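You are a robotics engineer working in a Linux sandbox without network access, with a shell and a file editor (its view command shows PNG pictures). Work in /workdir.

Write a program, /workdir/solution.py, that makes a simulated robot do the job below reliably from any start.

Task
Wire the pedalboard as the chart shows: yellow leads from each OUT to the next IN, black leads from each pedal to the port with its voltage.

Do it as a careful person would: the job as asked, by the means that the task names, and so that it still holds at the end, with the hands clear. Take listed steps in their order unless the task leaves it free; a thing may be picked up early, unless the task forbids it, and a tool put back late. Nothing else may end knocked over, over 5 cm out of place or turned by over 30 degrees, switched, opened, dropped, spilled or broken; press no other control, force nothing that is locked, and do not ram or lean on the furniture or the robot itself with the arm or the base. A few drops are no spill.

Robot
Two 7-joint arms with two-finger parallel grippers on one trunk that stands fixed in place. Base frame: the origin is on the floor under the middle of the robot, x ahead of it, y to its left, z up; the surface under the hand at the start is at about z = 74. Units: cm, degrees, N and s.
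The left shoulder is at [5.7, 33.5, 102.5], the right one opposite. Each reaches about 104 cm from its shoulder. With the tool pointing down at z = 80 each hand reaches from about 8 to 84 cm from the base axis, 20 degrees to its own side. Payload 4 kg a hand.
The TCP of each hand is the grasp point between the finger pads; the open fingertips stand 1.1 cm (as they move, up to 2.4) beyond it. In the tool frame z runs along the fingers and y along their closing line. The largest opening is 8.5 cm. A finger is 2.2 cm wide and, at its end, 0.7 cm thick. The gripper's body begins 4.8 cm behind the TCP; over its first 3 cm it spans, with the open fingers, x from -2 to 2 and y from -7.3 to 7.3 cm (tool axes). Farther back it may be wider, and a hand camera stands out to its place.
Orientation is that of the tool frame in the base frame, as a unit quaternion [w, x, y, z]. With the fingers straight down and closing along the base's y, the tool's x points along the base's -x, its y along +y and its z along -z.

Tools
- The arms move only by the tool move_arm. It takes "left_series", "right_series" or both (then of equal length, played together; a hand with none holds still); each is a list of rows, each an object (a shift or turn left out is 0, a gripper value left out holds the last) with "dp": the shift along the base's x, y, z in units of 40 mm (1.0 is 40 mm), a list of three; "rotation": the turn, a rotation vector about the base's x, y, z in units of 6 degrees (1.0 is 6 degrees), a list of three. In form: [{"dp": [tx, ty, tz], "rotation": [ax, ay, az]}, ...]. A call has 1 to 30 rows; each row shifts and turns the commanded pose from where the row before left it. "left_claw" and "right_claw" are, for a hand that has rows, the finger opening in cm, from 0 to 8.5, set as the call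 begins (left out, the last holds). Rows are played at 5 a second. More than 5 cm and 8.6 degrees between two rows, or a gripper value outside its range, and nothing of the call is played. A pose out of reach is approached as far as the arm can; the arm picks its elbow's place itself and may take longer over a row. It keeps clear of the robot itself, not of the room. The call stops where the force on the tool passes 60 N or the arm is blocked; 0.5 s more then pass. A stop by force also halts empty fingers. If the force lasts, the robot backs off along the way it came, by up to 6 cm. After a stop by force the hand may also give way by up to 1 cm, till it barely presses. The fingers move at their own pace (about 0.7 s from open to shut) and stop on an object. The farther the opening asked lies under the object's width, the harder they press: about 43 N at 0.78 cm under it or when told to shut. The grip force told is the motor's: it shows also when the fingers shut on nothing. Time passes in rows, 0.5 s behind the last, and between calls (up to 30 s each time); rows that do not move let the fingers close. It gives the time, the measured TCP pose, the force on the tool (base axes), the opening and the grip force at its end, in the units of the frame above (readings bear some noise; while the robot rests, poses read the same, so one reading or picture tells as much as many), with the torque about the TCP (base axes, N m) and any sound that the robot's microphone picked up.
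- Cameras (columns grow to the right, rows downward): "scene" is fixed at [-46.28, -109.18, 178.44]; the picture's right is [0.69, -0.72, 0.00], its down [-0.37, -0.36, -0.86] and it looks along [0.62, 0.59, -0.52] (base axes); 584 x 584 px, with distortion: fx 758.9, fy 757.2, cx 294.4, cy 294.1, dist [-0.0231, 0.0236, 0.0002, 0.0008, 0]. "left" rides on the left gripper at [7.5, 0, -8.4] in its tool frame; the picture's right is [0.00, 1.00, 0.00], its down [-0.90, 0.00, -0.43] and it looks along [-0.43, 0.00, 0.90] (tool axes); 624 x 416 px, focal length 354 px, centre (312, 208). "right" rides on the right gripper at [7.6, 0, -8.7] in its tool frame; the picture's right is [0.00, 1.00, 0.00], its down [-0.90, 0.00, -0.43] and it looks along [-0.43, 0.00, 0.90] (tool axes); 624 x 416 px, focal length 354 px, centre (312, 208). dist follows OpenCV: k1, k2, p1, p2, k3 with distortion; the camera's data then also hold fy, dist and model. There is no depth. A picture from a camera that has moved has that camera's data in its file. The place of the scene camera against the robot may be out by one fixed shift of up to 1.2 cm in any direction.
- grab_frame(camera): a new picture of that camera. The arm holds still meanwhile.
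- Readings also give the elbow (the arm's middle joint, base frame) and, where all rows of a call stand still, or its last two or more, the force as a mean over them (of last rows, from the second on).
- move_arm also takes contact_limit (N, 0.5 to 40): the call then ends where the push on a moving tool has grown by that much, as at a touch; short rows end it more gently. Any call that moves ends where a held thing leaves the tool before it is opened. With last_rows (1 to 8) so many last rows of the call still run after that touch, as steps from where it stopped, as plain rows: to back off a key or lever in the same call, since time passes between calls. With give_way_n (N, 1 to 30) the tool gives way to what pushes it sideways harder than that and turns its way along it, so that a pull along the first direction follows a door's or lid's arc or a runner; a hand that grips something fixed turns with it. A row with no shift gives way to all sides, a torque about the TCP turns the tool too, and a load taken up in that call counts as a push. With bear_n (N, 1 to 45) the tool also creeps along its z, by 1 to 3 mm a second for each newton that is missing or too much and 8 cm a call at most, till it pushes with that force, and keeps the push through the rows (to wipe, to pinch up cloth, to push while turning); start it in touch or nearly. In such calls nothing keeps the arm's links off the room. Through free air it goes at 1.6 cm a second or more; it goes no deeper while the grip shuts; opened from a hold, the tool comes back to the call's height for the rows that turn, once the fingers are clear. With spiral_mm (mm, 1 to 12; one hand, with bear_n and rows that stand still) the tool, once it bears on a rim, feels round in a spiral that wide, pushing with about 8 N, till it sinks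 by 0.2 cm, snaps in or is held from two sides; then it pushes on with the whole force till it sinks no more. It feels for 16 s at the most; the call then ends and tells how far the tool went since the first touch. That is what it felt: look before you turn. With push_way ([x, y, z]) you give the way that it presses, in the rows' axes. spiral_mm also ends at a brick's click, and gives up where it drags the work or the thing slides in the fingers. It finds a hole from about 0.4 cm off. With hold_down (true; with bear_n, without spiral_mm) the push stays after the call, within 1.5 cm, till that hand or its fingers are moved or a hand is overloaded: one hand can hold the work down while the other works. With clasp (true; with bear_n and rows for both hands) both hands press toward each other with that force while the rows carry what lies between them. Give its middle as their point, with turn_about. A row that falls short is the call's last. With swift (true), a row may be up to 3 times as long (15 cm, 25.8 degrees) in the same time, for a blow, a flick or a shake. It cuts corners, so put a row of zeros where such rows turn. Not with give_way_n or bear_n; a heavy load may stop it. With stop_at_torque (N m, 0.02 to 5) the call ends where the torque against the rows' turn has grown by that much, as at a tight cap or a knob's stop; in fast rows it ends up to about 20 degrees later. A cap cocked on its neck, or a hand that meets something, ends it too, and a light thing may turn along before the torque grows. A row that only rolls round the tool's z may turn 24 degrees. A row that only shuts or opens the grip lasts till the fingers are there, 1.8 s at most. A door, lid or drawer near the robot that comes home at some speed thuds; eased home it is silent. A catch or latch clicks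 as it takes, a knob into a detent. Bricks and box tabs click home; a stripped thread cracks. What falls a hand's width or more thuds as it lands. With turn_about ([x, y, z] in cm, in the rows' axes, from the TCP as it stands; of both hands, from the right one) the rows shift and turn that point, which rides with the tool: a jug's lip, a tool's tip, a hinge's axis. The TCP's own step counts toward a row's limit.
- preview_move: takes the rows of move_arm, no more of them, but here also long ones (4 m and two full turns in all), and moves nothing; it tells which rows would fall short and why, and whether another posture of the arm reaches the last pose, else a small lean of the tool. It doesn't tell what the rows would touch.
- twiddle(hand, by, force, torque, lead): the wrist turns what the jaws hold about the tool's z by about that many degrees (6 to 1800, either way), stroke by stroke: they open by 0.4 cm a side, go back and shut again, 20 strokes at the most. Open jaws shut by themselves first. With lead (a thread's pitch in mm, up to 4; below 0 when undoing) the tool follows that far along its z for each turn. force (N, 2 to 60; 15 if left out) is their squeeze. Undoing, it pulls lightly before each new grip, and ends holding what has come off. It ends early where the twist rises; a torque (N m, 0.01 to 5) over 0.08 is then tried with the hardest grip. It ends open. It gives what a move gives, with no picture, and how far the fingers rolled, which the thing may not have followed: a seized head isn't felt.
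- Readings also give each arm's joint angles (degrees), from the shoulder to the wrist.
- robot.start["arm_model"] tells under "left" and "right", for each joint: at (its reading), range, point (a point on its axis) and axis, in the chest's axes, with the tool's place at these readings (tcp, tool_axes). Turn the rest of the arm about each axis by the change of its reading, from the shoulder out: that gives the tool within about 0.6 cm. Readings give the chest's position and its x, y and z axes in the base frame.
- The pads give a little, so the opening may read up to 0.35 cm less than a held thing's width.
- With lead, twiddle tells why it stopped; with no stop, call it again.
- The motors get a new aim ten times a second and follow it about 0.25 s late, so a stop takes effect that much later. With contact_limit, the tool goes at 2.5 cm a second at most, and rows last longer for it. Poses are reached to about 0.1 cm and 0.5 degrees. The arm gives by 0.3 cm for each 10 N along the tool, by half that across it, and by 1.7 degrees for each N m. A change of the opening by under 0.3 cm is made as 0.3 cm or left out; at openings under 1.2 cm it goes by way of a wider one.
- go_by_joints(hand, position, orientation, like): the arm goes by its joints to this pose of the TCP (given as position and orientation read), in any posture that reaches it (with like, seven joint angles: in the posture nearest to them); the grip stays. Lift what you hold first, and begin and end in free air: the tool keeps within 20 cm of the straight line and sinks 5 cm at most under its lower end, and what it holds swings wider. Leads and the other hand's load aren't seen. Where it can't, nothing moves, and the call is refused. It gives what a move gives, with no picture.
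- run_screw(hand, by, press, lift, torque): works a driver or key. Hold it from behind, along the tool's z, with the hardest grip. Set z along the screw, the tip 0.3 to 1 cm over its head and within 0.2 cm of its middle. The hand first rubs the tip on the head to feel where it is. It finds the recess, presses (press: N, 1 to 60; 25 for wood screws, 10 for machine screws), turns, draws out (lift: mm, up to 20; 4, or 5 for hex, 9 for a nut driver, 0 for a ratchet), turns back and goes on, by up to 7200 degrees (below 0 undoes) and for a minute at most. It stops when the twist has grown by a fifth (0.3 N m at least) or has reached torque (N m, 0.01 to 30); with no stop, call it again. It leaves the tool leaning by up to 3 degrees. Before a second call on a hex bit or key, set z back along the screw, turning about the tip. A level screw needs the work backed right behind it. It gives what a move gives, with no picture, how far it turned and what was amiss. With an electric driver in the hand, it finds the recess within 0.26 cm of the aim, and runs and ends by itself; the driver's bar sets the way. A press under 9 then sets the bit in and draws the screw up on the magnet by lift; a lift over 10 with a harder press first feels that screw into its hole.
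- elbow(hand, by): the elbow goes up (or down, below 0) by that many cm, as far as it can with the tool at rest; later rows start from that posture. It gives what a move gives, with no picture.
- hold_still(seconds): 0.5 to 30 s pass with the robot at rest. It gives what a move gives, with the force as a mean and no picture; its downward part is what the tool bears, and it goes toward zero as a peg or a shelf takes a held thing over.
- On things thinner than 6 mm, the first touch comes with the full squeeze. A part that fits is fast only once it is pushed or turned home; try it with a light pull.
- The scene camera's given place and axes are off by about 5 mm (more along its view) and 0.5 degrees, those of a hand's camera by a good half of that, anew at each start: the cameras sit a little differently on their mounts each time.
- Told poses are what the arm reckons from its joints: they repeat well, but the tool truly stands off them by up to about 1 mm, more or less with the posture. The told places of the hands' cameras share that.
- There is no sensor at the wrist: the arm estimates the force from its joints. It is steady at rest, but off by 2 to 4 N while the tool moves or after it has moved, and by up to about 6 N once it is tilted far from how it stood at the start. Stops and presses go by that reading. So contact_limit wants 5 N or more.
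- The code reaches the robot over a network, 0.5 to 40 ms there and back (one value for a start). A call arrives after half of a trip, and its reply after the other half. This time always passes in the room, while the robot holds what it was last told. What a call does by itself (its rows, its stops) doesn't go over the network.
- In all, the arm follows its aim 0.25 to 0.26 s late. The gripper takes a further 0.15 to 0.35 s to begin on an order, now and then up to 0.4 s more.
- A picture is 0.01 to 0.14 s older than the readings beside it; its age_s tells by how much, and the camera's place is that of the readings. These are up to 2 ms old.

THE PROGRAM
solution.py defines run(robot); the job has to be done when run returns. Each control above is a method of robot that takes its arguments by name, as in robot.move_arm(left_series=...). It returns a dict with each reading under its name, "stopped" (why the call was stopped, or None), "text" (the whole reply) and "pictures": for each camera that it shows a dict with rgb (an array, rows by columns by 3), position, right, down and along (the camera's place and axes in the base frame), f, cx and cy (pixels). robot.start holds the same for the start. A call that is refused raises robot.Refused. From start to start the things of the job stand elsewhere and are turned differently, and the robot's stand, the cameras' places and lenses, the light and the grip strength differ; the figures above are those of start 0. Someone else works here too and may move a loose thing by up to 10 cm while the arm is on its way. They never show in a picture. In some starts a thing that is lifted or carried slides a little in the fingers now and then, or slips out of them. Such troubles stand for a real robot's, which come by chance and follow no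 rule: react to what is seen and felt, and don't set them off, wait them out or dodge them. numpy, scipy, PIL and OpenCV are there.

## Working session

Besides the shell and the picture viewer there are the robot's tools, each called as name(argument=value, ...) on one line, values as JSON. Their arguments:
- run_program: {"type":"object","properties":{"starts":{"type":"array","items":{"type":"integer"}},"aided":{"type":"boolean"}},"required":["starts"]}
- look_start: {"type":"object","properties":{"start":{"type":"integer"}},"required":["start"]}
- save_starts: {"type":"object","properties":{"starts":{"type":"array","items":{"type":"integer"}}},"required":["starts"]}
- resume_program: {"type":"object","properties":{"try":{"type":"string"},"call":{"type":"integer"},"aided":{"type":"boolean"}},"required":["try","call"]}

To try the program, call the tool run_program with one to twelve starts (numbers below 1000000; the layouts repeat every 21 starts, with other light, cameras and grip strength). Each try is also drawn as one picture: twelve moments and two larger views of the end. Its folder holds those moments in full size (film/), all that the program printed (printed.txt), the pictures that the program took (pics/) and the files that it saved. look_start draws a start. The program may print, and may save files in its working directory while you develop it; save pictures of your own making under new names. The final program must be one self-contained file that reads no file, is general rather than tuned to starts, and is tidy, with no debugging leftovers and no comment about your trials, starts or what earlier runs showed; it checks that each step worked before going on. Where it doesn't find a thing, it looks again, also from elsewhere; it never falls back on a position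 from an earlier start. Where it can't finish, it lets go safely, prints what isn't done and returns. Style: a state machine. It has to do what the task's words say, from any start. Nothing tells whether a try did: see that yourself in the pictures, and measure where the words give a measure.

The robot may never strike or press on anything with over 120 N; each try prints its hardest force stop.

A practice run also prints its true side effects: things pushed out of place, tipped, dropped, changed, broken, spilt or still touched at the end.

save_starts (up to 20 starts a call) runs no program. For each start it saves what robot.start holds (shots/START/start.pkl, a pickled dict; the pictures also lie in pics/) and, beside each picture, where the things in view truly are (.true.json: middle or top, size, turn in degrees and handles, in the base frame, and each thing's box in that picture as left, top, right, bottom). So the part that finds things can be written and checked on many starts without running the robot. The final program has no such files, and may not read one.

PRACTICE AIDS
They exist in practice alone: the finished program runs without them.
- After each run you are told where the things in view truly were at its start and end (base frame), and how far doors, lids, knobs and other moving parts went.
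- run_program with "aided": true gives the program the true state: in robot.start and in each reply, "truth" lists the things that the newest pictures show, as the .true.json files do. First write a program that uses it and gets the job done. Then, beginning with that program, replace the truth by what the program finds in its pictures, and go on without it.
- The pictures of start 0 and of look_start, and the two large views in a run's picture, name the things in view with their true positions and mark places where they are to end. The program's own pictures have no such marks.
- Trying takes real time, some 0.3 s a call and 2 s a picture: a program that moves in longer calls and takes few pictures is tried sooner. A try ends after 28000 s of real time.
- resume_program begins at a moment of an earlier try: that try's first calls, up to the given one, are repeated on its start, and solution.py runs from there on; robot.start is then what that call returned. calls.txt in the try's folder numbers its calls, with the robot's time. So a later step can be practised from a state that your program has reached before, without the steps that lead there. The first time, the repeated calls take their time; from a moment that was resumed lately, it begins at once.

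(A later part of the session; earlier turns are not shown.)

View /workdir/tmp/v.png

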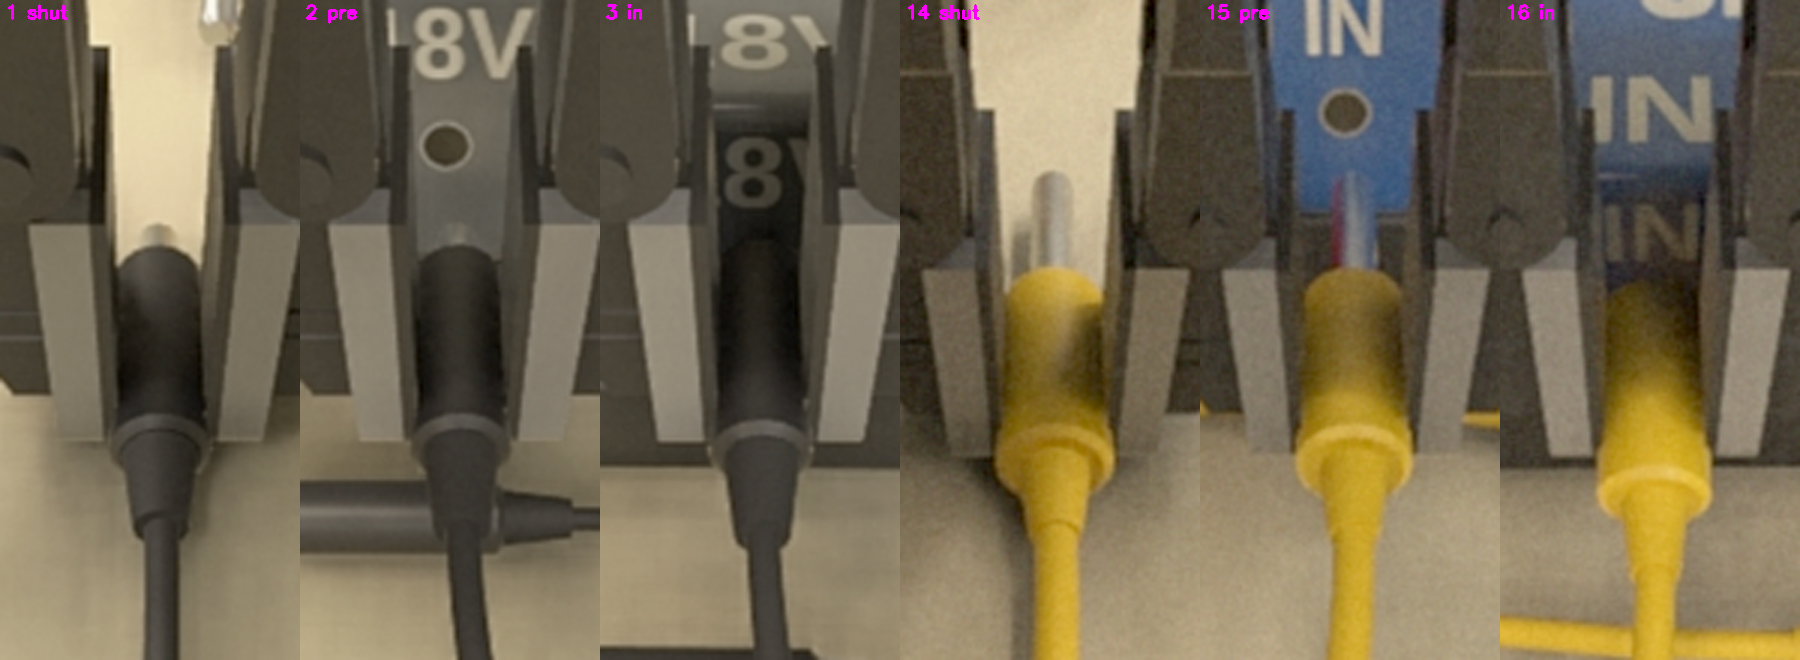

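```bash
cd /workdir && ls -la . src dev tmp runs && cat src/a_head.py src/b_geom.py src/c_board.py
```

```text
.:
total 48
drwxr-xr-x  9 agent agent 4096 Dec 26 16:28 .
drwxr-xr-x 22 root  root  4096 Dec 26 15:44 ..
drwxr-xr-x  2 agent agent 4096 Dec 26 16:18 dev
drwxr-xr-x  2 agent agent 4096 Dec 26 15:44 pics
drwxr-xr-x  7 agent agent 4096 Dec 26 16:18 runs
drwxr-xr-x 23 agent agent 4096 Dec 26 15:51 shots
-rw-r--r--  1 agent agent 9387 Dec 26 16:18 solution.py
drwxr-xr-x  2 agent agent 4096 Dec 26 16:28 src
drwxr-xr-x  3 agent agent 4096 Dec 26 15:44 start0
drwxr-xr-x  2 agent agent 4096 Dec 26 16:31 tmp

dev:
total 36
drwxr-xr-x 2 agent agent 4096 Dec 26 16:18 .
drwxr-xr-x 9 agent agent 4096 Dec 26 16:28 ..
-rw-r--r-- 1 agent agent 1384 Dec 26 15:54 e1.py
-rw-r--r-- 1 agent agent 1596 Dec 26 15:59 e2.py
-rw-r--r-- 1 agent agent  880 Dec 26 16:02 e3.py
-rw-r--r-- 1 agent agent 1373 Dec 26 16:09 e4.py
-rw-r--r-- 1 agent agent 2283 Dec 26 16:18 e5.py
-rw-r--r-- 1 agent agent 7104 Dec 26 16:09 lib0.py

runs:
total 28
drwxr-xr-x 7 agent agent 4096 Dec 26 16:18 .
drwxr-xr-x 9 agent agent 4096 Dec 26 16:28 ..
drwxr-xr-x 4 agent agent 4096 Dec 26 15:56 003_start0
drwxr-xr-x 4 agent agent 4096 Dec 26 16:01 004_start0
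drwxr-xr-x 4 agent agent 4096 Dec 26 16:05 005_start0
drwxr-xr-x 4 agent agent 4096 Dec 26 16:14 006_start0
drwxr-xr-x 4 agent agent 4096 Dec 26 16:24 007_start0

src:
total 24
drwxr-xr-x 2 agent agent 4096 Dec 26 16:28 .
drwxr-xr-x 9 agent agent 4096 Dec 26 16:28 ..
-rw-r--r-- 1 agent agent  747 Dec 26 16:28 a_head.py
-rw-r--r-- 1 agent agent 4291 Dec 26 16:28 b_geom.py
-rw-r--r-- 1 agent agent 1908 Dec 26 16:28 c_board.py

tmp:
total 27192
drwxr-xr-x 2 agent agent    4096 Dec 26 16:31 .
drwxr-xr-x 9 agent agent    4096 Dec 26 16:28 ..
-rw-r--r-- 1 agent agent    2479 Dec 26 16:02 ba.py
-rw-r--r-- 1 agent agent    2287 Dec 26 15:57 geo.py
-rw-r--r-- 1 agent agent     822 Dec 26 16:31 lab.py
-rw-r--r-- 1 agent agent 3429640 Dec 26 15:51 m_left_0.png
-rw-r--r-- 1 agent agent 1101808 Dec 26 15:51 m_left_18.png
-rw-r--r-- 1 agent agent 3089587 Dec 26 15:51 m_left_9.png
-rw-r--r-- 1 agent agent 3391720 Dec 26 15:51 m_right_0.png
-rw-r--r-- 1 agent agent 1109844 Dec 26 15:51 m_right_18.png
-rw-r--r-- 1 agent agent 3448351 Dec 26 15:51 m_right_9.png
-rw-r--r-- 1 agent agent 3146799 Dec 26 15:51 m_scene_0.png
-rw-r--r-- 1 agent agent 3083013 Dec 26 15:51 m_scene_12.png
-rw-r--r-- 1 agent agent 1478770 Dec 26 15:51 m_scene_18.png
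-rw-r--r-- 1 agent agent 3139806 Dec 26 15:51 m_scene_6.png
-rw-r--r-- 1 agent agent     490 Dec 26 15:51 mont.py
-rw-r--r-- 1 agent agent     723 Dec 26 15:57 mp.py
-rw-r--r-- 1 agent agent    1469 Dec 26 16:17 pan.py
-rw-r--r-- 1 agent agent     787 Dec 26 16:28 t_rough.py
-rw-r--r-- 1 agent agent     679 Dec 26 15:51 tr.py
-rw-r--r-- 1 agent agent 1355862 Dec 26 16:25 v.png
-rw-r--r-- 1 agent agent     586 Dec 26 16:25 zoom.py
"""Wire a pedalboard: patch leads along the chart's signal chain, power leads to the matching ports.

The program is a state machine (see Job). It finds the board, calibrates the hand cameras on its
sockets and reads their labels and the chart. Then it surveys the leads and moves one plug at a time,
checking each step, until every link is made. Lengths are in cm, angles in degrees, forces in N.
"""
import itertools
import math
from dataclasses import dataclass, field

import cv2
import numpy as np
from scipy.ndimage import map_coordinates
from scipy.optimize import least_squares
from scipy.spatial.transform import Rotation

HANDS = ("left", "right")
SIDE = {"left": 1.0, "right": -1.0}
UP = np.array([0.0, 0.0, 1.0])
ROUGH_TABLE_Z = 74.0

# ---------------------------------------------------------------- geometry

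def heading(yaw, pitch=0.0):
    """Unit vector(s) that point along yaw and rise by pitch."""
    yaw, pitch = np.broadcast_arrays(np.radians(yaw), np.radians(pitch))
    return np.stack([np.cos(yaw) * np.cos(pitch), np.sin(yaw) * np.cos(pitch), np.sin(pitch)], -1)


def bearing(vector):
    return math.degrees(math.atan2(vector[1], vector[0]))


def wrap(angle):
    return (angle + 180.0) % 360.0 - 180.0


def unit(vector):
    return vector / np.maximum(np.linalg.norm(vector, axis=-1, keepdims=True), 1e-9)


def gap(a, b):
    """Level distance between points."""
    return np.linalg.norm((np.asarray(a) - np.asarray(b))[..., :2], axis=-1)


def attitude(yaw, tilt, roll=0.0):
    """Tool axes: fingers down, leaning toward yaw by tilt, camera behind; roll leans the wrist right."""
    return Rotation.from_euler("ZXY", [yaw, roll, -tilt], degrees=True).as_matrix() @ np.diag([-1.0, 1.0, -1.0])


def peak_offset(before, peak, after):
    """Where a parabola through three samples peaks, from the middle one."""
    return 0.5 * (before - after) / min(before - 2 * peak + after, -1e-9)


@dataclass
class Frame:
    """The board's frame: u runs into the sockets, v to the left along them, h up from the table."""
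    origin: np.ndarray
    yaw: float

    @property
    def axes(self):
        return np.array([heading(self.yaw), heading(self.yaw + 90.0), UP])

    def world(self, points):
        return self.origin + np.asarray(points, float) @ self.axes

    def local(self, points):
        return (np.asarray(points, float) - self.origin) @ self.axes.T


# ---------------------------------------------------------------- pictures

class Picture:
    """A picture with its camera; mount is that camera's correction (shift, turn) in its own axes."""

    def __init__(self, data, mount=None, opening=None):
        self.rgb = np.asarray(data["rgb"], np.float32)
        self.told_eye = np.array(data["position"], float)
        self.told_axes = np.array([data["right"], data["down"], data["along"]], float)
        self.focal = np.array([data["f"], data.get("fy", data["f"])])
        self.centre = np.array([data["cx"], data["cy"]]) - 0.5
        self.opening = opening
        self.correct(np.zeros(6) if mount is None else mount)

    def correct(self, mount):
        self.eye = self.told_eye + mount[:3] @ self.told_axes
        self.axes = Rotation.from_rotvec(mount[3:], degrees=True).as_matrix() @ self.told_axes

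    def project(self, points):
        seen = (points - self.eye) @ self.axes.T
        return seen[..., :2] / np.maximum(seen[..., 2:], 1e-3) * self.focal + self.centre

    def ray(self, pixel):
        return unit(np.append((pixel - self.centre) / self.focal, 1.0) @ self.axes)

    def sample(self, image, points):
        """The image's values at a grid (rows by columns) of points in the room."""
        pixels = np.clip(self.project(points), -9, 9999).astype(np.float32)
        return cv2.remap(image, pixels, None, cv2.INTER_LINEAR, borderMode=cv2.BORDER_REPLICATE)

    def shows(self, points):
        """Whether points lie inside the picture and clear of the hand's own fingers."""
        pixels = self.project(points)
        column, row = pixels[..., 0], pixels[..., 1]
        inside = (column > 2) & (row > 2) & (column < self.rgb.shape[1] - 3) & (row < self.rgb.shape[0] - 3)
        if self.opening is None:
            return inside
        aside = np.abs(column - self.centre[0])
        fingertip = 14.5 * self.opening
        beside_fingers = (row < 238 + 0.35 * np.maximum(aside - fingertip - 60, 0)) | (aside < 0.8 * fingertip - 8)
        return inside & beside_fingers


def colour_masks(rgb):
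    """Where a picture has the colour of each box on the board."""
    total = rgb.sum(-1) + 1.0
    red, green, blue = np.moveaxis(rgb, -1, 0) / total
    lit = total > 90
    return {"red": lit & (red > 0.57) & (green < 0.25),
            "blue": lit & (blue > 0.42) & (red < 0.23),
            "green": lit & (green > 0.44) & (red < 0.33),
            "brown": lit & (red > 0.46) & (green > 0.25) & (green < 0.34) & (total < 380),
            "grey": lit & (np.abs(red - 0.35) < 0.045) & (np.abs(blue - 0.3) < 0.055) & (np.abs(green - 0.34) < 0.03)}


# ---------------------------------------------------------------- the board and the chart

PEDALS = ("red", "blue", "green")
SUPPLY, AMP = "grey", "brown"
SOCKET_H = 4.1                  # sockets over the table
PEDAL_H, PEDAL_DEPTH = 6.4, 11.0


def rough_board(pictures):
    """The board's frame from the row of coloured pedals, or None; good to a few cm."""
    xs, ys = np.arange(-10.0, 115.0), np.arange(-100.0, 100.0)
    grid = np.stack([*np.meshgrid(xs, ys, indexing="ij"), np.full((len(xs), len(ys)), ROUGH_TABLE_Z)], -1)
    votes = {colour: np.zeros(grid.shape[:2], np.float32) for colour in PEDALS}
    for picture in pictures:
        masks = colour_masks(picture.rgb)
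        for colour, height in itertools.product(PEDALS, (PEDAL_H - 2.5, PEDAL_H)):
            points = grid + height * UP
            votes[colour] += picture.sample(masks[colour].astype(np.float32), points) * picture.shows(points)
    candidates = []
    for colour in PEDALS:
        smooth = cv2.GaussianBlur(votes[colour], (0, 0), 3.0)
        peaks = (smooth == cv2.dilate(smooth, np.ones((9, 9), np.uint8))) & (smooth > 0.25)
        candidates.append(sorted(zip(smooth[peaks], grid[peaks]), key=lambda peak: -peak[0])[:5])
    best, best_score = None, -np.inf
    for row in itertools.product(*candidates):
        places = np.array([place for _, place in row])
        middle = places.mean(0)
        _, spread, directions = np.linalg.svd(places - middle)
        apart = [gap(a, b) for a, b in itertools.combinations(places, 2)]
        score = sum(math.log(strength) for strength, _ in row) - 0.3 * spread[1] - 0.03 * gap(middle, (0, 0, 0))
        if min(apart) > 7 and max(apart) < 55 and spread[1] < 4 and score > best_score:
            inward = directions[1] * np.sign(directions[1] @ middle)
            best, best_score = Frame(middle - inward * 0.42 * PEDAL_DEPTH, bearing(inward)), score
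    return best
```

```bash
cd /workdir && cat dev/lib0.py && cat dev/e5.py && cat tmp/mp.py tmp/geo.py tmp/pan.py tmp/ba.py tmp/lab.py
```

```text
import math, time, pickle
import numpy as np, cv2
from scipy.spatial.transform import Rotation as Rot

def Rz(a): return Rot.from_euler('z',a,degrees=True).as_matrix()
def Ry(a): return Rot.from_euler('y',a,degrees=True).as_matrix()
DOWN=np.diag([-1.,1.,-1.])
def tool(yaw,tilt): return Rz(yaw)@Ry(-tilt)@DOWN
def qmat(q): return Rot.from_quat([q[1],q[2],q[3],q[0]]).as_matrix()
def matq(R):
    x,y,z,w=Rot.from_matrix(R).as_quat(); return [float(w),float(x),float(y),float(z)]

class Chain:
    def __init__(s,m,chest):
        s.q0=np.array(m['at']); s.pt=np.array(m['point'])+chest; s.ax=np.array(m['axis']); s.ax/=np.linalg.norm(s.ax,axis=1)[:,None]
        s.tcp=np.array(m['tcp'])+chest; s.R=np.array(m['tool_axes']).T; s.rng=np.array(m['range'])
    def fk(s,q):
        R=np.eye(3); t=np.zeros(3); P=[];A=[]
        for i in range(7):
            P.append(R@s.pt[i]+t); A.append(R@s.ax[i])
            Ri=Rot.from_rotvec(s.ax[i]*np.radians(q[i]-s.q0[i])).as_matrix()
            t=t+R@(s.pt[i]-Ri@s.pt[i]); R=R@Ri
        return R@s.tcp+t,R@s.R,np.array(P),np.array(A)
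    def ik(s,p,R,q,n=60):
        q=np.array(q,float)
        for _ in range(n):
            pp,RR,P,A=s.fk(q)
            e=np.r_[p-pp,30*Rot.from_matrix(R@RR.T).as_rotvec()]
            if np.linalg.norm(e)<0.02: break
            J=np.vstack([np.cross(A,pp-P).T,30*A.T])
            d=J.T@np.linalg.solve(J@J.T+4*np.eye(6),e)
            d=np.degrees(d); d*=min(1,15/np.abs(d).max())
            q=np.clip(q+d,s.rng[:,0],s.rng[:,1])
        return q,np.linalg.norm(e)

class Bot:
    def __init__(s,robot):
        s.r=robot; s.last=robot.start; s.n=0; s.log=[]
    def take(s,rep):
        s.last={**s.last,**rep}; return rep
    def pose(s,h): return np.array(s.last[h+'_position'],float),qmat(s.last[h+'_orientation'])
    def rows(s,h,p,R,step=3.0,turn=6.0,start=None):
        p0,R0=start or s.pose(h)
        dp=np.array(p)-p0; rv=Rot.from_matrix(R@R0.T).as_rotvec(degrees=True)
        n=max(1,math.ceil(max(np.linalg.norm(dp)/step,np.linalg.norm(rv)/turn)))
        return [{'dp':(dp/n/4).tolist(),'rotation':(rv/n/6).tolist()}]*n
    def move(s,h,p,R=None,claw=None,step=3.0,turn=6.0,**kw):
        if R is None: R=s.pose(h)[1]
        rows=s.rows(h,p,R,step,turn)
        for i in range(0,len(rows),30):
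            a={h+'_series':rows[i:i+30],**kw}
            if claw is not None: a[h+'_claw']=claw
            t=time.time()
            rep=s.take(s.r.move_arm(**a))
            if rep['stopped']: break
        s.say(h,p,R,rep,time.time()-t)
        return rep
    def say(s,h,p,R,rep,dt=0):
        pp,RR=s.pose(h)
        print('t=%.1f'%rep['time'],h,'at',pp.round(2),'err',(pp-p).round(2),'rot',Rot.from_matrix(RR@R.T).as_rotvec(degrees=True).round(1),'q',np.round(s.last[h+'_joint angles']).astype(int),'F',s.last[h+'_force'],'op',s.last[h+'_opening'],s.last[h+'_grasp_force'],'stop',rep['stopped'],'wall %.1f'%dt, list(rep.get('pictures',{}) or {}))
    def pic(s,cam,tag=''):
        t=time.time()
        rep=s.r.grab_frame(camera=cam)
        pic=rep['pictures'][cam]
        d=dict(pic); d['tag']=tag; d['cam']=cam
        for h in ('left','right'):
            d['pose_'+h]=s.pose(h); d[h+'_opening']=s.last[h+'_opening']
        d['truth']=rep.get('truth')
        pickle.dump(d,open('p%03d.pkl'%s.n,'wb')); print('pic',s.n,cam,tag,'wall %.1f'%(time.time()-t)); s.n+=1
        return pic
def flip(b,h):
    p,R=b.pose(h)
    q=np.array(b.last[h+'_joint angles']); q[4]-=180*np.sign(q[4]); q[5]*=-1; q[6]-=180*np.sign(q[6])
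    rep=b.take(b.r.go_by_joints(hand=h,position=p.tolist(),orientation=matq(R),like=q.tolist())); b.say(h,p,R,rep)
def view(target,yaw,tilt,dist,row=180):
    R=tool(yaw,tilt); a=math.atan((row-208)/354.4)+math.atan2(.4307,.9025)
    ray=R@np.array([-math.sin(a),0,math.cos(a)])
    return np.array(target)-dist*ray-R@np.array([7.5,0,-8.4]),R
def plugs(pic):
    return [(t['name'],t['centre'],t['yaw'],t['tilt']) for t in pic if 'plug' in t['name']]
class Bot2(Bot):
    def __init__(s,robot):
        super().__init__(robot); s.cmd={h:s.pose(h) for h in('left','right')}; s.truth={}
    def move(s,h,p,R=None,claw=None,step=3.0,turn=6.0,quiet=False,**kw):
        if R is None: R=s.cmd[h][1]
        rows=s.rows(h,p,R,step,turn,start=s.cmd[h])
        for i in range(0,len(rows),30):
            a={h+'_series':rows[i:i+30],**kw}
            if claw is not None: a[h+'_claw']=claw
            t=time.time()
            rep=s.take(s.r.move_arm(**a))
            if rep['stopped']: break
        s.cmd[h]=s.pose(h) if rep['stopped'] else (np.array(p,float),R)
        pp,RR=s.pose(h)
        if not quiet: print('t=%.1f'%rep['time'],h[0],pp.round(2),'err',(pp-p).round(2),Rot.from_matrix(RR@R.T).as_rotvec(degrees=True).round(1),'F',s.last[h+'_force'],'op',s.last[h+'_opening'],'stop',(rep['stopped'] or '')[:40],[l for l in rep['text'].split('\n') if not l.startswith(('left','right','chest','time','stopped'))])
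        return rep
    def home(s,h,p,R):
        rep=s.take(s.r.go_by_joints(hand=h,position=list(p),orientation=matq(R),like=[-41,35,-76,98,-140,-68,-44])); s.say(h,np.array(p),R,rep); s.cmd[h]=(np.array(p,float),R)
def heading(yaw): return np.array([math.cos(math.radians(yaw)),math.sin(math.radians(yaw)),0])
def tplug(truth,near):
    P=[t for t in truth if 'plug' in t['name']]; t=min(P,key=lambda t:np.linalg.norm(np.array(t['centre'][:2])-near))
    C=np.array([c for l in truth if 'lead' in l['name'] for c in l['corners']]); c=np.array(t['centre'])
    d=c-C[np.linalg.norm(C-c,axis=1).argmin()]; yaw=t['yaw']+90
    if heading(yaw)@d<0: yaw+=180
    print('plug',t['name'],c,yaw,t['tilt'],math.degrees(math.atan2(d[1],d[0])))
    return c,(yaw+180)%360-180,t['size'][2]
def pick(b,h,near,tilt=20,back=1.9):
    c,yaw,L=tplug(b.last['truth'],near)
    front=c+heading(yaw)*(L/2-(3.0 if L>6 else 1.0)); R=tool(yaw,tilt)
    p=front-heading(yaw)*(back+2.15*math.sin(math.radians(tilt))); p[2]=74.0+2.38*math.cos(math.radians(tilt))+1.1*math.sin(math.radians(tilt))
    b.move(h,p+[0,0,12],R,claw=2.6); b.move(h,p+[0,0,5],R); b.pic(h,'hover')
    b.move(h,p+[0,0,.8],R); b.move(h,p+[0,0,-.3],R,step=.25,contact_limit=6)
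    p[2]=b.pose(h)[0][2]+.12; b.move(h,p,R); b.move(h,p,R,claw=0); b.pic(h,'shut')
    pp=b.pose(h)[0]; b.move(h,p+[0,0,6],R)
    return np.array([(front-pp)@heading(yaw)+(3.0 if L>6 else 1.0),0,c[2]-pp[2]])
def survey(b,h,y):
    b.move(h,[56,y,101],tool(0,0),claw=8.5); d=b.pic(h,'top'); b.last['truth']=b.take(b.r.grab_frame(camera='scene'))['truth']+pickle.load(open('p%03d.pkl'%(b.n-1),'rb'))['truth']
def insert(b,h,S,off,depth,tilt=20,err=(0,0,0),push=25):
    R=tool(0,tilt); p=np.array(S)-off
    b.move(h,p+[-4,0,3],R); b.move(h,p+[-2,0,0],R); b.pic(h,'pre')
    p=p+err
    b.move(h,p+[-.5,0,0],R)
    b.move(h,p+[depth+1.5,0,0],R,step=.3,contact_limit=push); print('depth',(b.pose(h)[0]-p).round(2)); b.pic(h,'in')
    print([t for t in plugs(pickle.load(open('p%03d.pkl'%(b.n-1),'rb'))['truth']) if t[1][2]>76])
    return p
def letgo(b,h,w):
    p,R=b.cmd[h]; b.move(h,p,R,claw=w); b.move(h,p+[-1,0,6],R); b.pic(h,'off')
def pick2(b,h,c,yaw,L,tilt,ahead=.35):
    c=np.array(c); front=c+heading(yaw)*(L/2-(3.0 if L>6 else 1.0)); R=tool(yaw,tilt); t=math.radians(tilt)
    p=front-heading(yaw)*(ahead+2.38*math.sin(t)+1.1*math.cos(t)); p[2]=74.0+2.38*math.cos(t)+1.1*math.sin(t)
    b.move(h,p+[0,0,12],R,claw=2.4); b.move(h,p+[0,0,5],R); b.pic(h,'hover')
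    b.move(h,p+[0,0,.6],R); b.move(h,p+[0,0,-.3],R,step=.15,contact_limit=6)
    p[2]=b.pose(h)[0][2]+.08; b.move(h,p,R); b.move(h,p,R,claw=0); b.pic(h,'shut')
    pp=b.pose(h)[0]; b.move(h,p+[0,0,6],R)
    return np.array([(front-pp)@heading(yaw)+(3.0 if L>6 else 1.0),0,c[2]-pp[2]])
def spiral(b,h,S,off,tilt,err,force,w=4):
    R=tool(0,tilt); p=np.array(S)-off
    b.move(h,p+[-2,0,0],R,quiet=True); b.pic(h,'pre')
    p=p+err
    b.move(h,p+[-.3,0,0],R)
    rep=b.take(b.r.move_arm(**{h+'_series':[{}]*3},bear_n=force,spiral_mm=w,push_way=[1,0,0]))
    print('ERR',err,'t',rep['time'],'depth',(b.pose(h)[0]-p+err).round(2),b.last[h+'_force'],rep['stopped'],[l for l in rep['text'].split('\n') if not l.startswith(('left_','right_','chest','time','stopped'))],[k for k in rep if not k.startswith(('left_','right_','chest'))]); b.pic(h,'in')
    print([t for t in plugs(pickle.load(open('p%03d.pkl'%(b.n-1),'rb'))['truth']) if t[1][2]>76])
    b.cmd[h]=b.pose(h)
    return p-err
def run(robot):
    b=Bot2(robot)
    b.home('left',[45,38,103],tool(0,0)); b.home('right',[45,-38,103],tool(0,0))
    b.move('right',[55,-20,95],tool(0,12))
    off=pick2(b,'right',[61.8,-5.1,74.55],93,5.0,12)
    b.move('right',[62,-3,84],tool(93,12)); b.move('right',[62,-3,84],tool(0,12))
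    for err in ((0,0,0),(0,.15,0),(0,0,-.15),(0,0,.2),(0,-.3,0)):
        p=spiral(b,'right',[70.75,-2.55,78.1],off,12,np.array(err),20)
        if err[1]!=-.3: b.move('right',b.cmd['right'][0]+[-2.5,0,0],step=.3)
    letgo(b,'right',1.9)
    b.move('right',[45,-38,103],tool(0,0))
    b.move('left',[55,20,95],tool(0,12))
    off=pick2(b,'left',[62.6,6,74.7],-94,7.1,12)
    b.move('left',[61,14,84],tool(0,12))
    for err in ((0,0,0),(0,.15,0),(0,0,-.15),(0,0,.2),(0,-.3,0)):
        p=spiral(b,'left',[70.65,14.53,78.06],off,12,np.array(err),25)
        if err[1]!=-.3: b.move('left',b.cmd['left'][0]+[-4.5,0,0],step=.3)
    letgo(b,'left',2.2)
    survey(b,'left',10)
import sys,pickle,cv2,numpy as np
# usage: mp.py run cols scale idx...
run=sys.argv[1]; cols=int(sys.argv[2]); sc=float(sys.argv[3]); ims=[]
for i in sys.argv[4:]:
    d=pickle.load(open(f'{run}/p{int(i):03d}.pkl','rb')); im=np.ascontiguousarray(d['rgb'][:,:,::-1])
    if d['cam']!='scene': im=cv2.rotate(im,cv2.ROTATE_180)
    else: im=cv2.resize(im[97:486],(624,416))
    im=cv2.resize(im,None,fx=sc,fy=sc,interpolation=cv2.INTER_CUBIC if sc>1 else cv2.INTER_AREA)
    cv2.putText(im,i+' '+d['cam'][0]+' '+str(d.get('tag','')),(5,18),0,.6,(255,0,255),2); ims.append(im)
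while len(ims)%cols: ims.append(np.zeros_like(ims[0]))
cv2.imwrite('tmp/v.png',np.vstack([np.hstack(ims[i:i+cols]) for i in range(0,len(ims),cols)]))
import pickle,cv2,numpy as np
def load(run,i):
    d=pickle.load(open(f'{run}/p{i:03d}.pkl','rb'))
    if isinstance(d['right'],tuple): d['pose_right']=d['right']; d['pose_left']=d['left']; d['right']=np.cross(d['down'],d['along'])
    for k in ('position','right','down','along'): d[k]=np.array(d[k],float)
    return d
def ray(d,u,v):
    r=d['along']+d['right']*(u+.5-d['cx'])/d['f']+d['down']*(v+.5-d['cy'])/d['f']; return r/np.linalg.norm(r)
def proj(d,P):
    Q=P-d['position']; z=Q@d['along']; return d['f']*(Q@d['right'])/z+d['cx']-.5, d['f']*(Q@d['down'])/z+d['cy']-.5
def tri(obs):
    A=np.zeros((3,3));b=np.zeros(3)
    for o,r in obs:
        M=np.eye(3)-np.outer(r,r);A+=M;b+=M@o
    return np.linalg.solve(A,b)
def hole(d,u,v,r=9):
    g=d['rgb'].max(2).astype(float); u,v=int(u),int(v)
    w=g[v-r:v+r+1,u-r:u+r+1]; w4=cv2.resize(w,None,fx=4,fy=4,interpolation=cv2.INTER_CUBIC)
    lo=np.percentile(w4[4*r-8:4*r+12,4*r-8:4*r+12],30); hi=np.percentile(w4,70)
    n,l,st,c=cv2.connectedComponentsWithStats((w4<(lo+hi)/2).astype(np.uint8))
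    k=l[4*r+2,4*r+2]; return u-r+(c[k][0]+.5)/4-.5, v-r+(c[k][1]+.5)/4-.5, st[k][2]/4
if __name__=='__main__':
    run='runs/003_start0'
    O={'F_9':[(0,273,183),(1,841,128),(2,1292,133)],'F_out':[(0,309,183),(1,895,128),(2,1346,133)],'C_in':[(0,375,183),(1,997,128),(2,1447,133)],
    'C_12':[(0,411,183),(2,1502,133),(3,60,543)],'C_out':[(0,447,183),(2,1557,133),(3,114,543)],'P9':[(0,527,182),(1,1227,128),(3,235,543)],'P18':[(2,1745,131),(3,302,543)],'P12':[(2,1812,131),(3,369,543)],
    'rP9':[(4,740,597),(5,1481,535)],'rP18':[(4,786,597),(5,1553,535),(6,96,953)],'rP12':[(4,832,597),(5,1625,535)],'E_in':[(4,914,597),(6,296,953),(7,737,955)],'E18':[(4,952,597),(5,1813,537),(6,355,953)],'E_out':[(4,989,597),(6,412,953),(7,853,955)],'A':[(4,1077,596),(6,550,953),(7,990,955)]}
    for k,os in O.items():
        obs=[];S=[]
        for i,u,v in os:
            d=load(run,i); u,v,s=hole(d,623-u%624,415-v%416); obs.append((d['position'],ray(d,u,v))); S.append((d,u,v,s))
        P=tri(obs); print(k,P.round(2),[np.round(np.array(proj(d,P))-(u,v),1).tolist() for d,u,v,s in S],[round(s*((P-d['position'])@d['along'])/d['f'],2) for d,u,v,s in S])
    d=load(run,3); print({k:v for k,v in d.items() if k not in('rgb','truth')})
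import sys; sys.path.insert(0,'tmp')
from geo import *
from scipy.spatial.transform import Rotation as Rot
CAL={'left':[0.067,-0.165,-1.002,0.188,-0.063,-0.398],'right':[0.064,-0.051,0.674,-0.005,0.068,0.064]}
def cal(d):
    c=np.array(CAL[d['cam']]); A=np.array([d['right'],d['down'],d['along']]); d=dict(d); d['position']=d['position']+A.T@c[:3]
    d['right'],d['down'],d['along']=Rot.from_rotvec(np.radians(c[3:])).as_matrix()@A; return d
def warp(d,o,a,b,na,nb):
    Q=np.array(o)+np.arange(na)[None,:,None]*np.array(a)+np.arange(nb)[:,None,None]*np.array(b); u,v=proj(d,Q)
    return cv2.remap(d['rgb'][:,:,::-1].copy(),u.astype(np.float32),v.astype(np.float32),cv2.INTER_CUBIC)
if __name__=='__main__':
    out=[]
    for run,i,x,y0 in (('runs/004_start0',2,70.56,33),('runs/004_start0',8,70.86,0),('runs/003_start0',4,70.86,-4)):
        d=cal(load(run,i)); im=warp(d,[x,y0,92],[0,-.025,0],[0,0,-.025],1600,760)
        if i==2: im=im[360:]
        z0=92-(9 if i==2 else 0)
        for z in range(74,z0): cv2.line(im,(0,(z0-z)*40),(15,(z0-z)*40),(255,0,255)); cv2.putText(im,str(z),(18,(z0-z)*40+4),0,.4,(255,0,255))
        for y in range(y0-39,y0): cv2.line(im,((y0-y)*40,0),((y0-y)*40,10),(255,0,255)); cv2.putText(im,str(y),((y0-y)*40-10,22),0,.4,(255,0,255))
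        if i!=8: out.append(im)
    d=cal(load('runs/003_start0',5)); 
    im=warp(d,[68.5,13,74.6],[0,-.0125,0],[-.0125,0,0],1600,640); out.append(im)
    cv2.imwrite('tmp/v.png',np.vstack(out))
import sys; sys.path.insert(0,'tmp')
from geo import *
from scipy.optimize import least_squares
from scipy.spatial.transform import Rotation as Rot
run='runs/004_start0'
ys=[26.47,23.37,20.27,14.48,11.38,8.27,1.32,-2.49,-6.3,-13.2,-16.3,-19.4,-26.7]
rad=[.36,.3,.36,.36,.3,.36,.3,.3,.3,.36,.3,.36,.36]
def patch(d,P,half=1.6,res=.04):
    g=np.arange(-half,half+res/2,res); Y,Z=np.meshgrid(-g,-g)
    Q=np.stack([np.zeros_like(Y),Y,Z],-1)+P; u,v=proj(d,Q)
    ok=(u.min()>0)&(u.max()<623)&(v.min()>0)&(v.max()<415)
    return cv2.remap(d['rgb'].astype(np.float32),u.astype(np.float32),v.astype(np.float32),cv2.INTER_CUBIC),g,ok
def find(d,P,r):
    im,g,ok=patch(d,P); res=g[1]-g[0]
    if not ok: return None
    val=im.max(2); n=int((r+.3)/res); yy,xx=np.mgrid[-n:n+1,-n:n+1]*res; rr=np.hypot(xx,yy)
    T=np.clip((rr-r)/.08+.5,0,1).astype(np.float32)
    s=cv2.matchTemplate(val,T,cv2.TM_CCOEFF_NORMED); _,m,_,(i,j)=cv2.minMaxLoc(s)
    if m<.75 or not(0<i<s.shape[1]-1 and 0<j<s.shape[0]-1): return None
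    par=lambda a,b,c:.5*(a-c)/(a-2*b+c)
    x=g[0]+(i+n+par(*s[j,i-1:i+2]))*res; y=g[0]+(j+n+par(*s[j-1:j+2,i]))*res
    return np.array(proj(d,P+[0,-x,-y])),m
for cam,idx,x0,z0 in (('left',range(0,6),71.45,77.35),('right',range(6,12),70.6,78.5)):
    obs=[]
    for i in idx:
        d=load(run,i)
        for k,y in enumerate(ys):
            f=find(d,np.array([x0,y,z0]),rad[k])
            if f: obs.append((i,k,f[0],d))
    print(cam,[(i,k) for i,k,_,_ in obs])
    ks=[k for k in range(13) if sum(o[1]==k for o in obs)>=2]; obs=[o for o in obs if o[1] in ks]
    for free in ([],[6],[6,7,8,9]):
        def res(x):
            c=np.zeros(10); c[:6]=x[:6]; c[free]=x[6:6+len(free)]; P=x[6+len(free):].reshape(-1,3); out=[]
            for i,k,uv,d in obs:
                A=np.array([d['right'],d['down'],d['along']]); q=Rot.from_rotvec(np.radians(c[3:6])).apply(A@(P[ks.index(k)]-d['position'])-c[:3])
                xy=q[:2]/q[2]; xy=xy*(1+c[7]*(xy@xy))
                out+=list(xy*d['f']*(1+c[6])+[311.5+c[8],207.5+c[9]]-uv)
            return np.array(out)
        x=np.r_[np.zeros(6+len(free)),np.array([[x0,ys[k],z0] for k in ks]).ravel()]
        r=least_squares(res,x,loss='soft_l1',f_scale=.5); print(free,'rms',np.sqrt(np.mean(r.fun**2)).round(2),'cam',r.x[:6+len(free)].round(3)); print('   ',r.x[6+len(free):].reshape(-1,3).round(2).tolist())
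    for i in idx: print(i,r.fun.reshape(-1,2)[[o[0]==i for o in obs]].mean(0).round(2),end='; ')
    print()
import sys; sys.path.insert(0,'tmp')
from pan import *
run='runs/004_start0'
src={'IN':[(8,70.86,-13.19,78.16),(11,70.86,-13.19,78.16)],'OUT':[(8,70.87,-19.34,78.17),(11,70.87,-19.34,78.17)],'9V':[(2,70.55,1.49,77.98),(8,70.82,1.2,78.13)],'12V':[(8,70.86,-6.34,78.14),(11,70.86,-6.34,78.14)],'18V':[(8,70.85,-2.57,78.13),(11,70.88,-16.27,78.16)]}
rows=['']*10
for k,L in src.items():
    acc=0
    for i,x,y,z in L:
        d=cal(load(run,i)); im=warp(d,[x,y+1.375-.0125,z+2.075-.0125],[0,-.025,0],[0,0,-.025],110,50).min(2).astype(float)
        lo,hi=np.percentile(im,20),np.percentile(im,95); acc=acc+np.clip((im-lo)/(hi-lo),0,1)/len(L)
    a=cv2.resize(acc,(22,10),interpolation=cv2.INTER_AREA)
    for r in range(10): rows[r]+=''.join(' .+#'[int(np.clip(round(v*3-.1),0,3))] for v in a[r])+'|'
print('\n'.join(rows))
```

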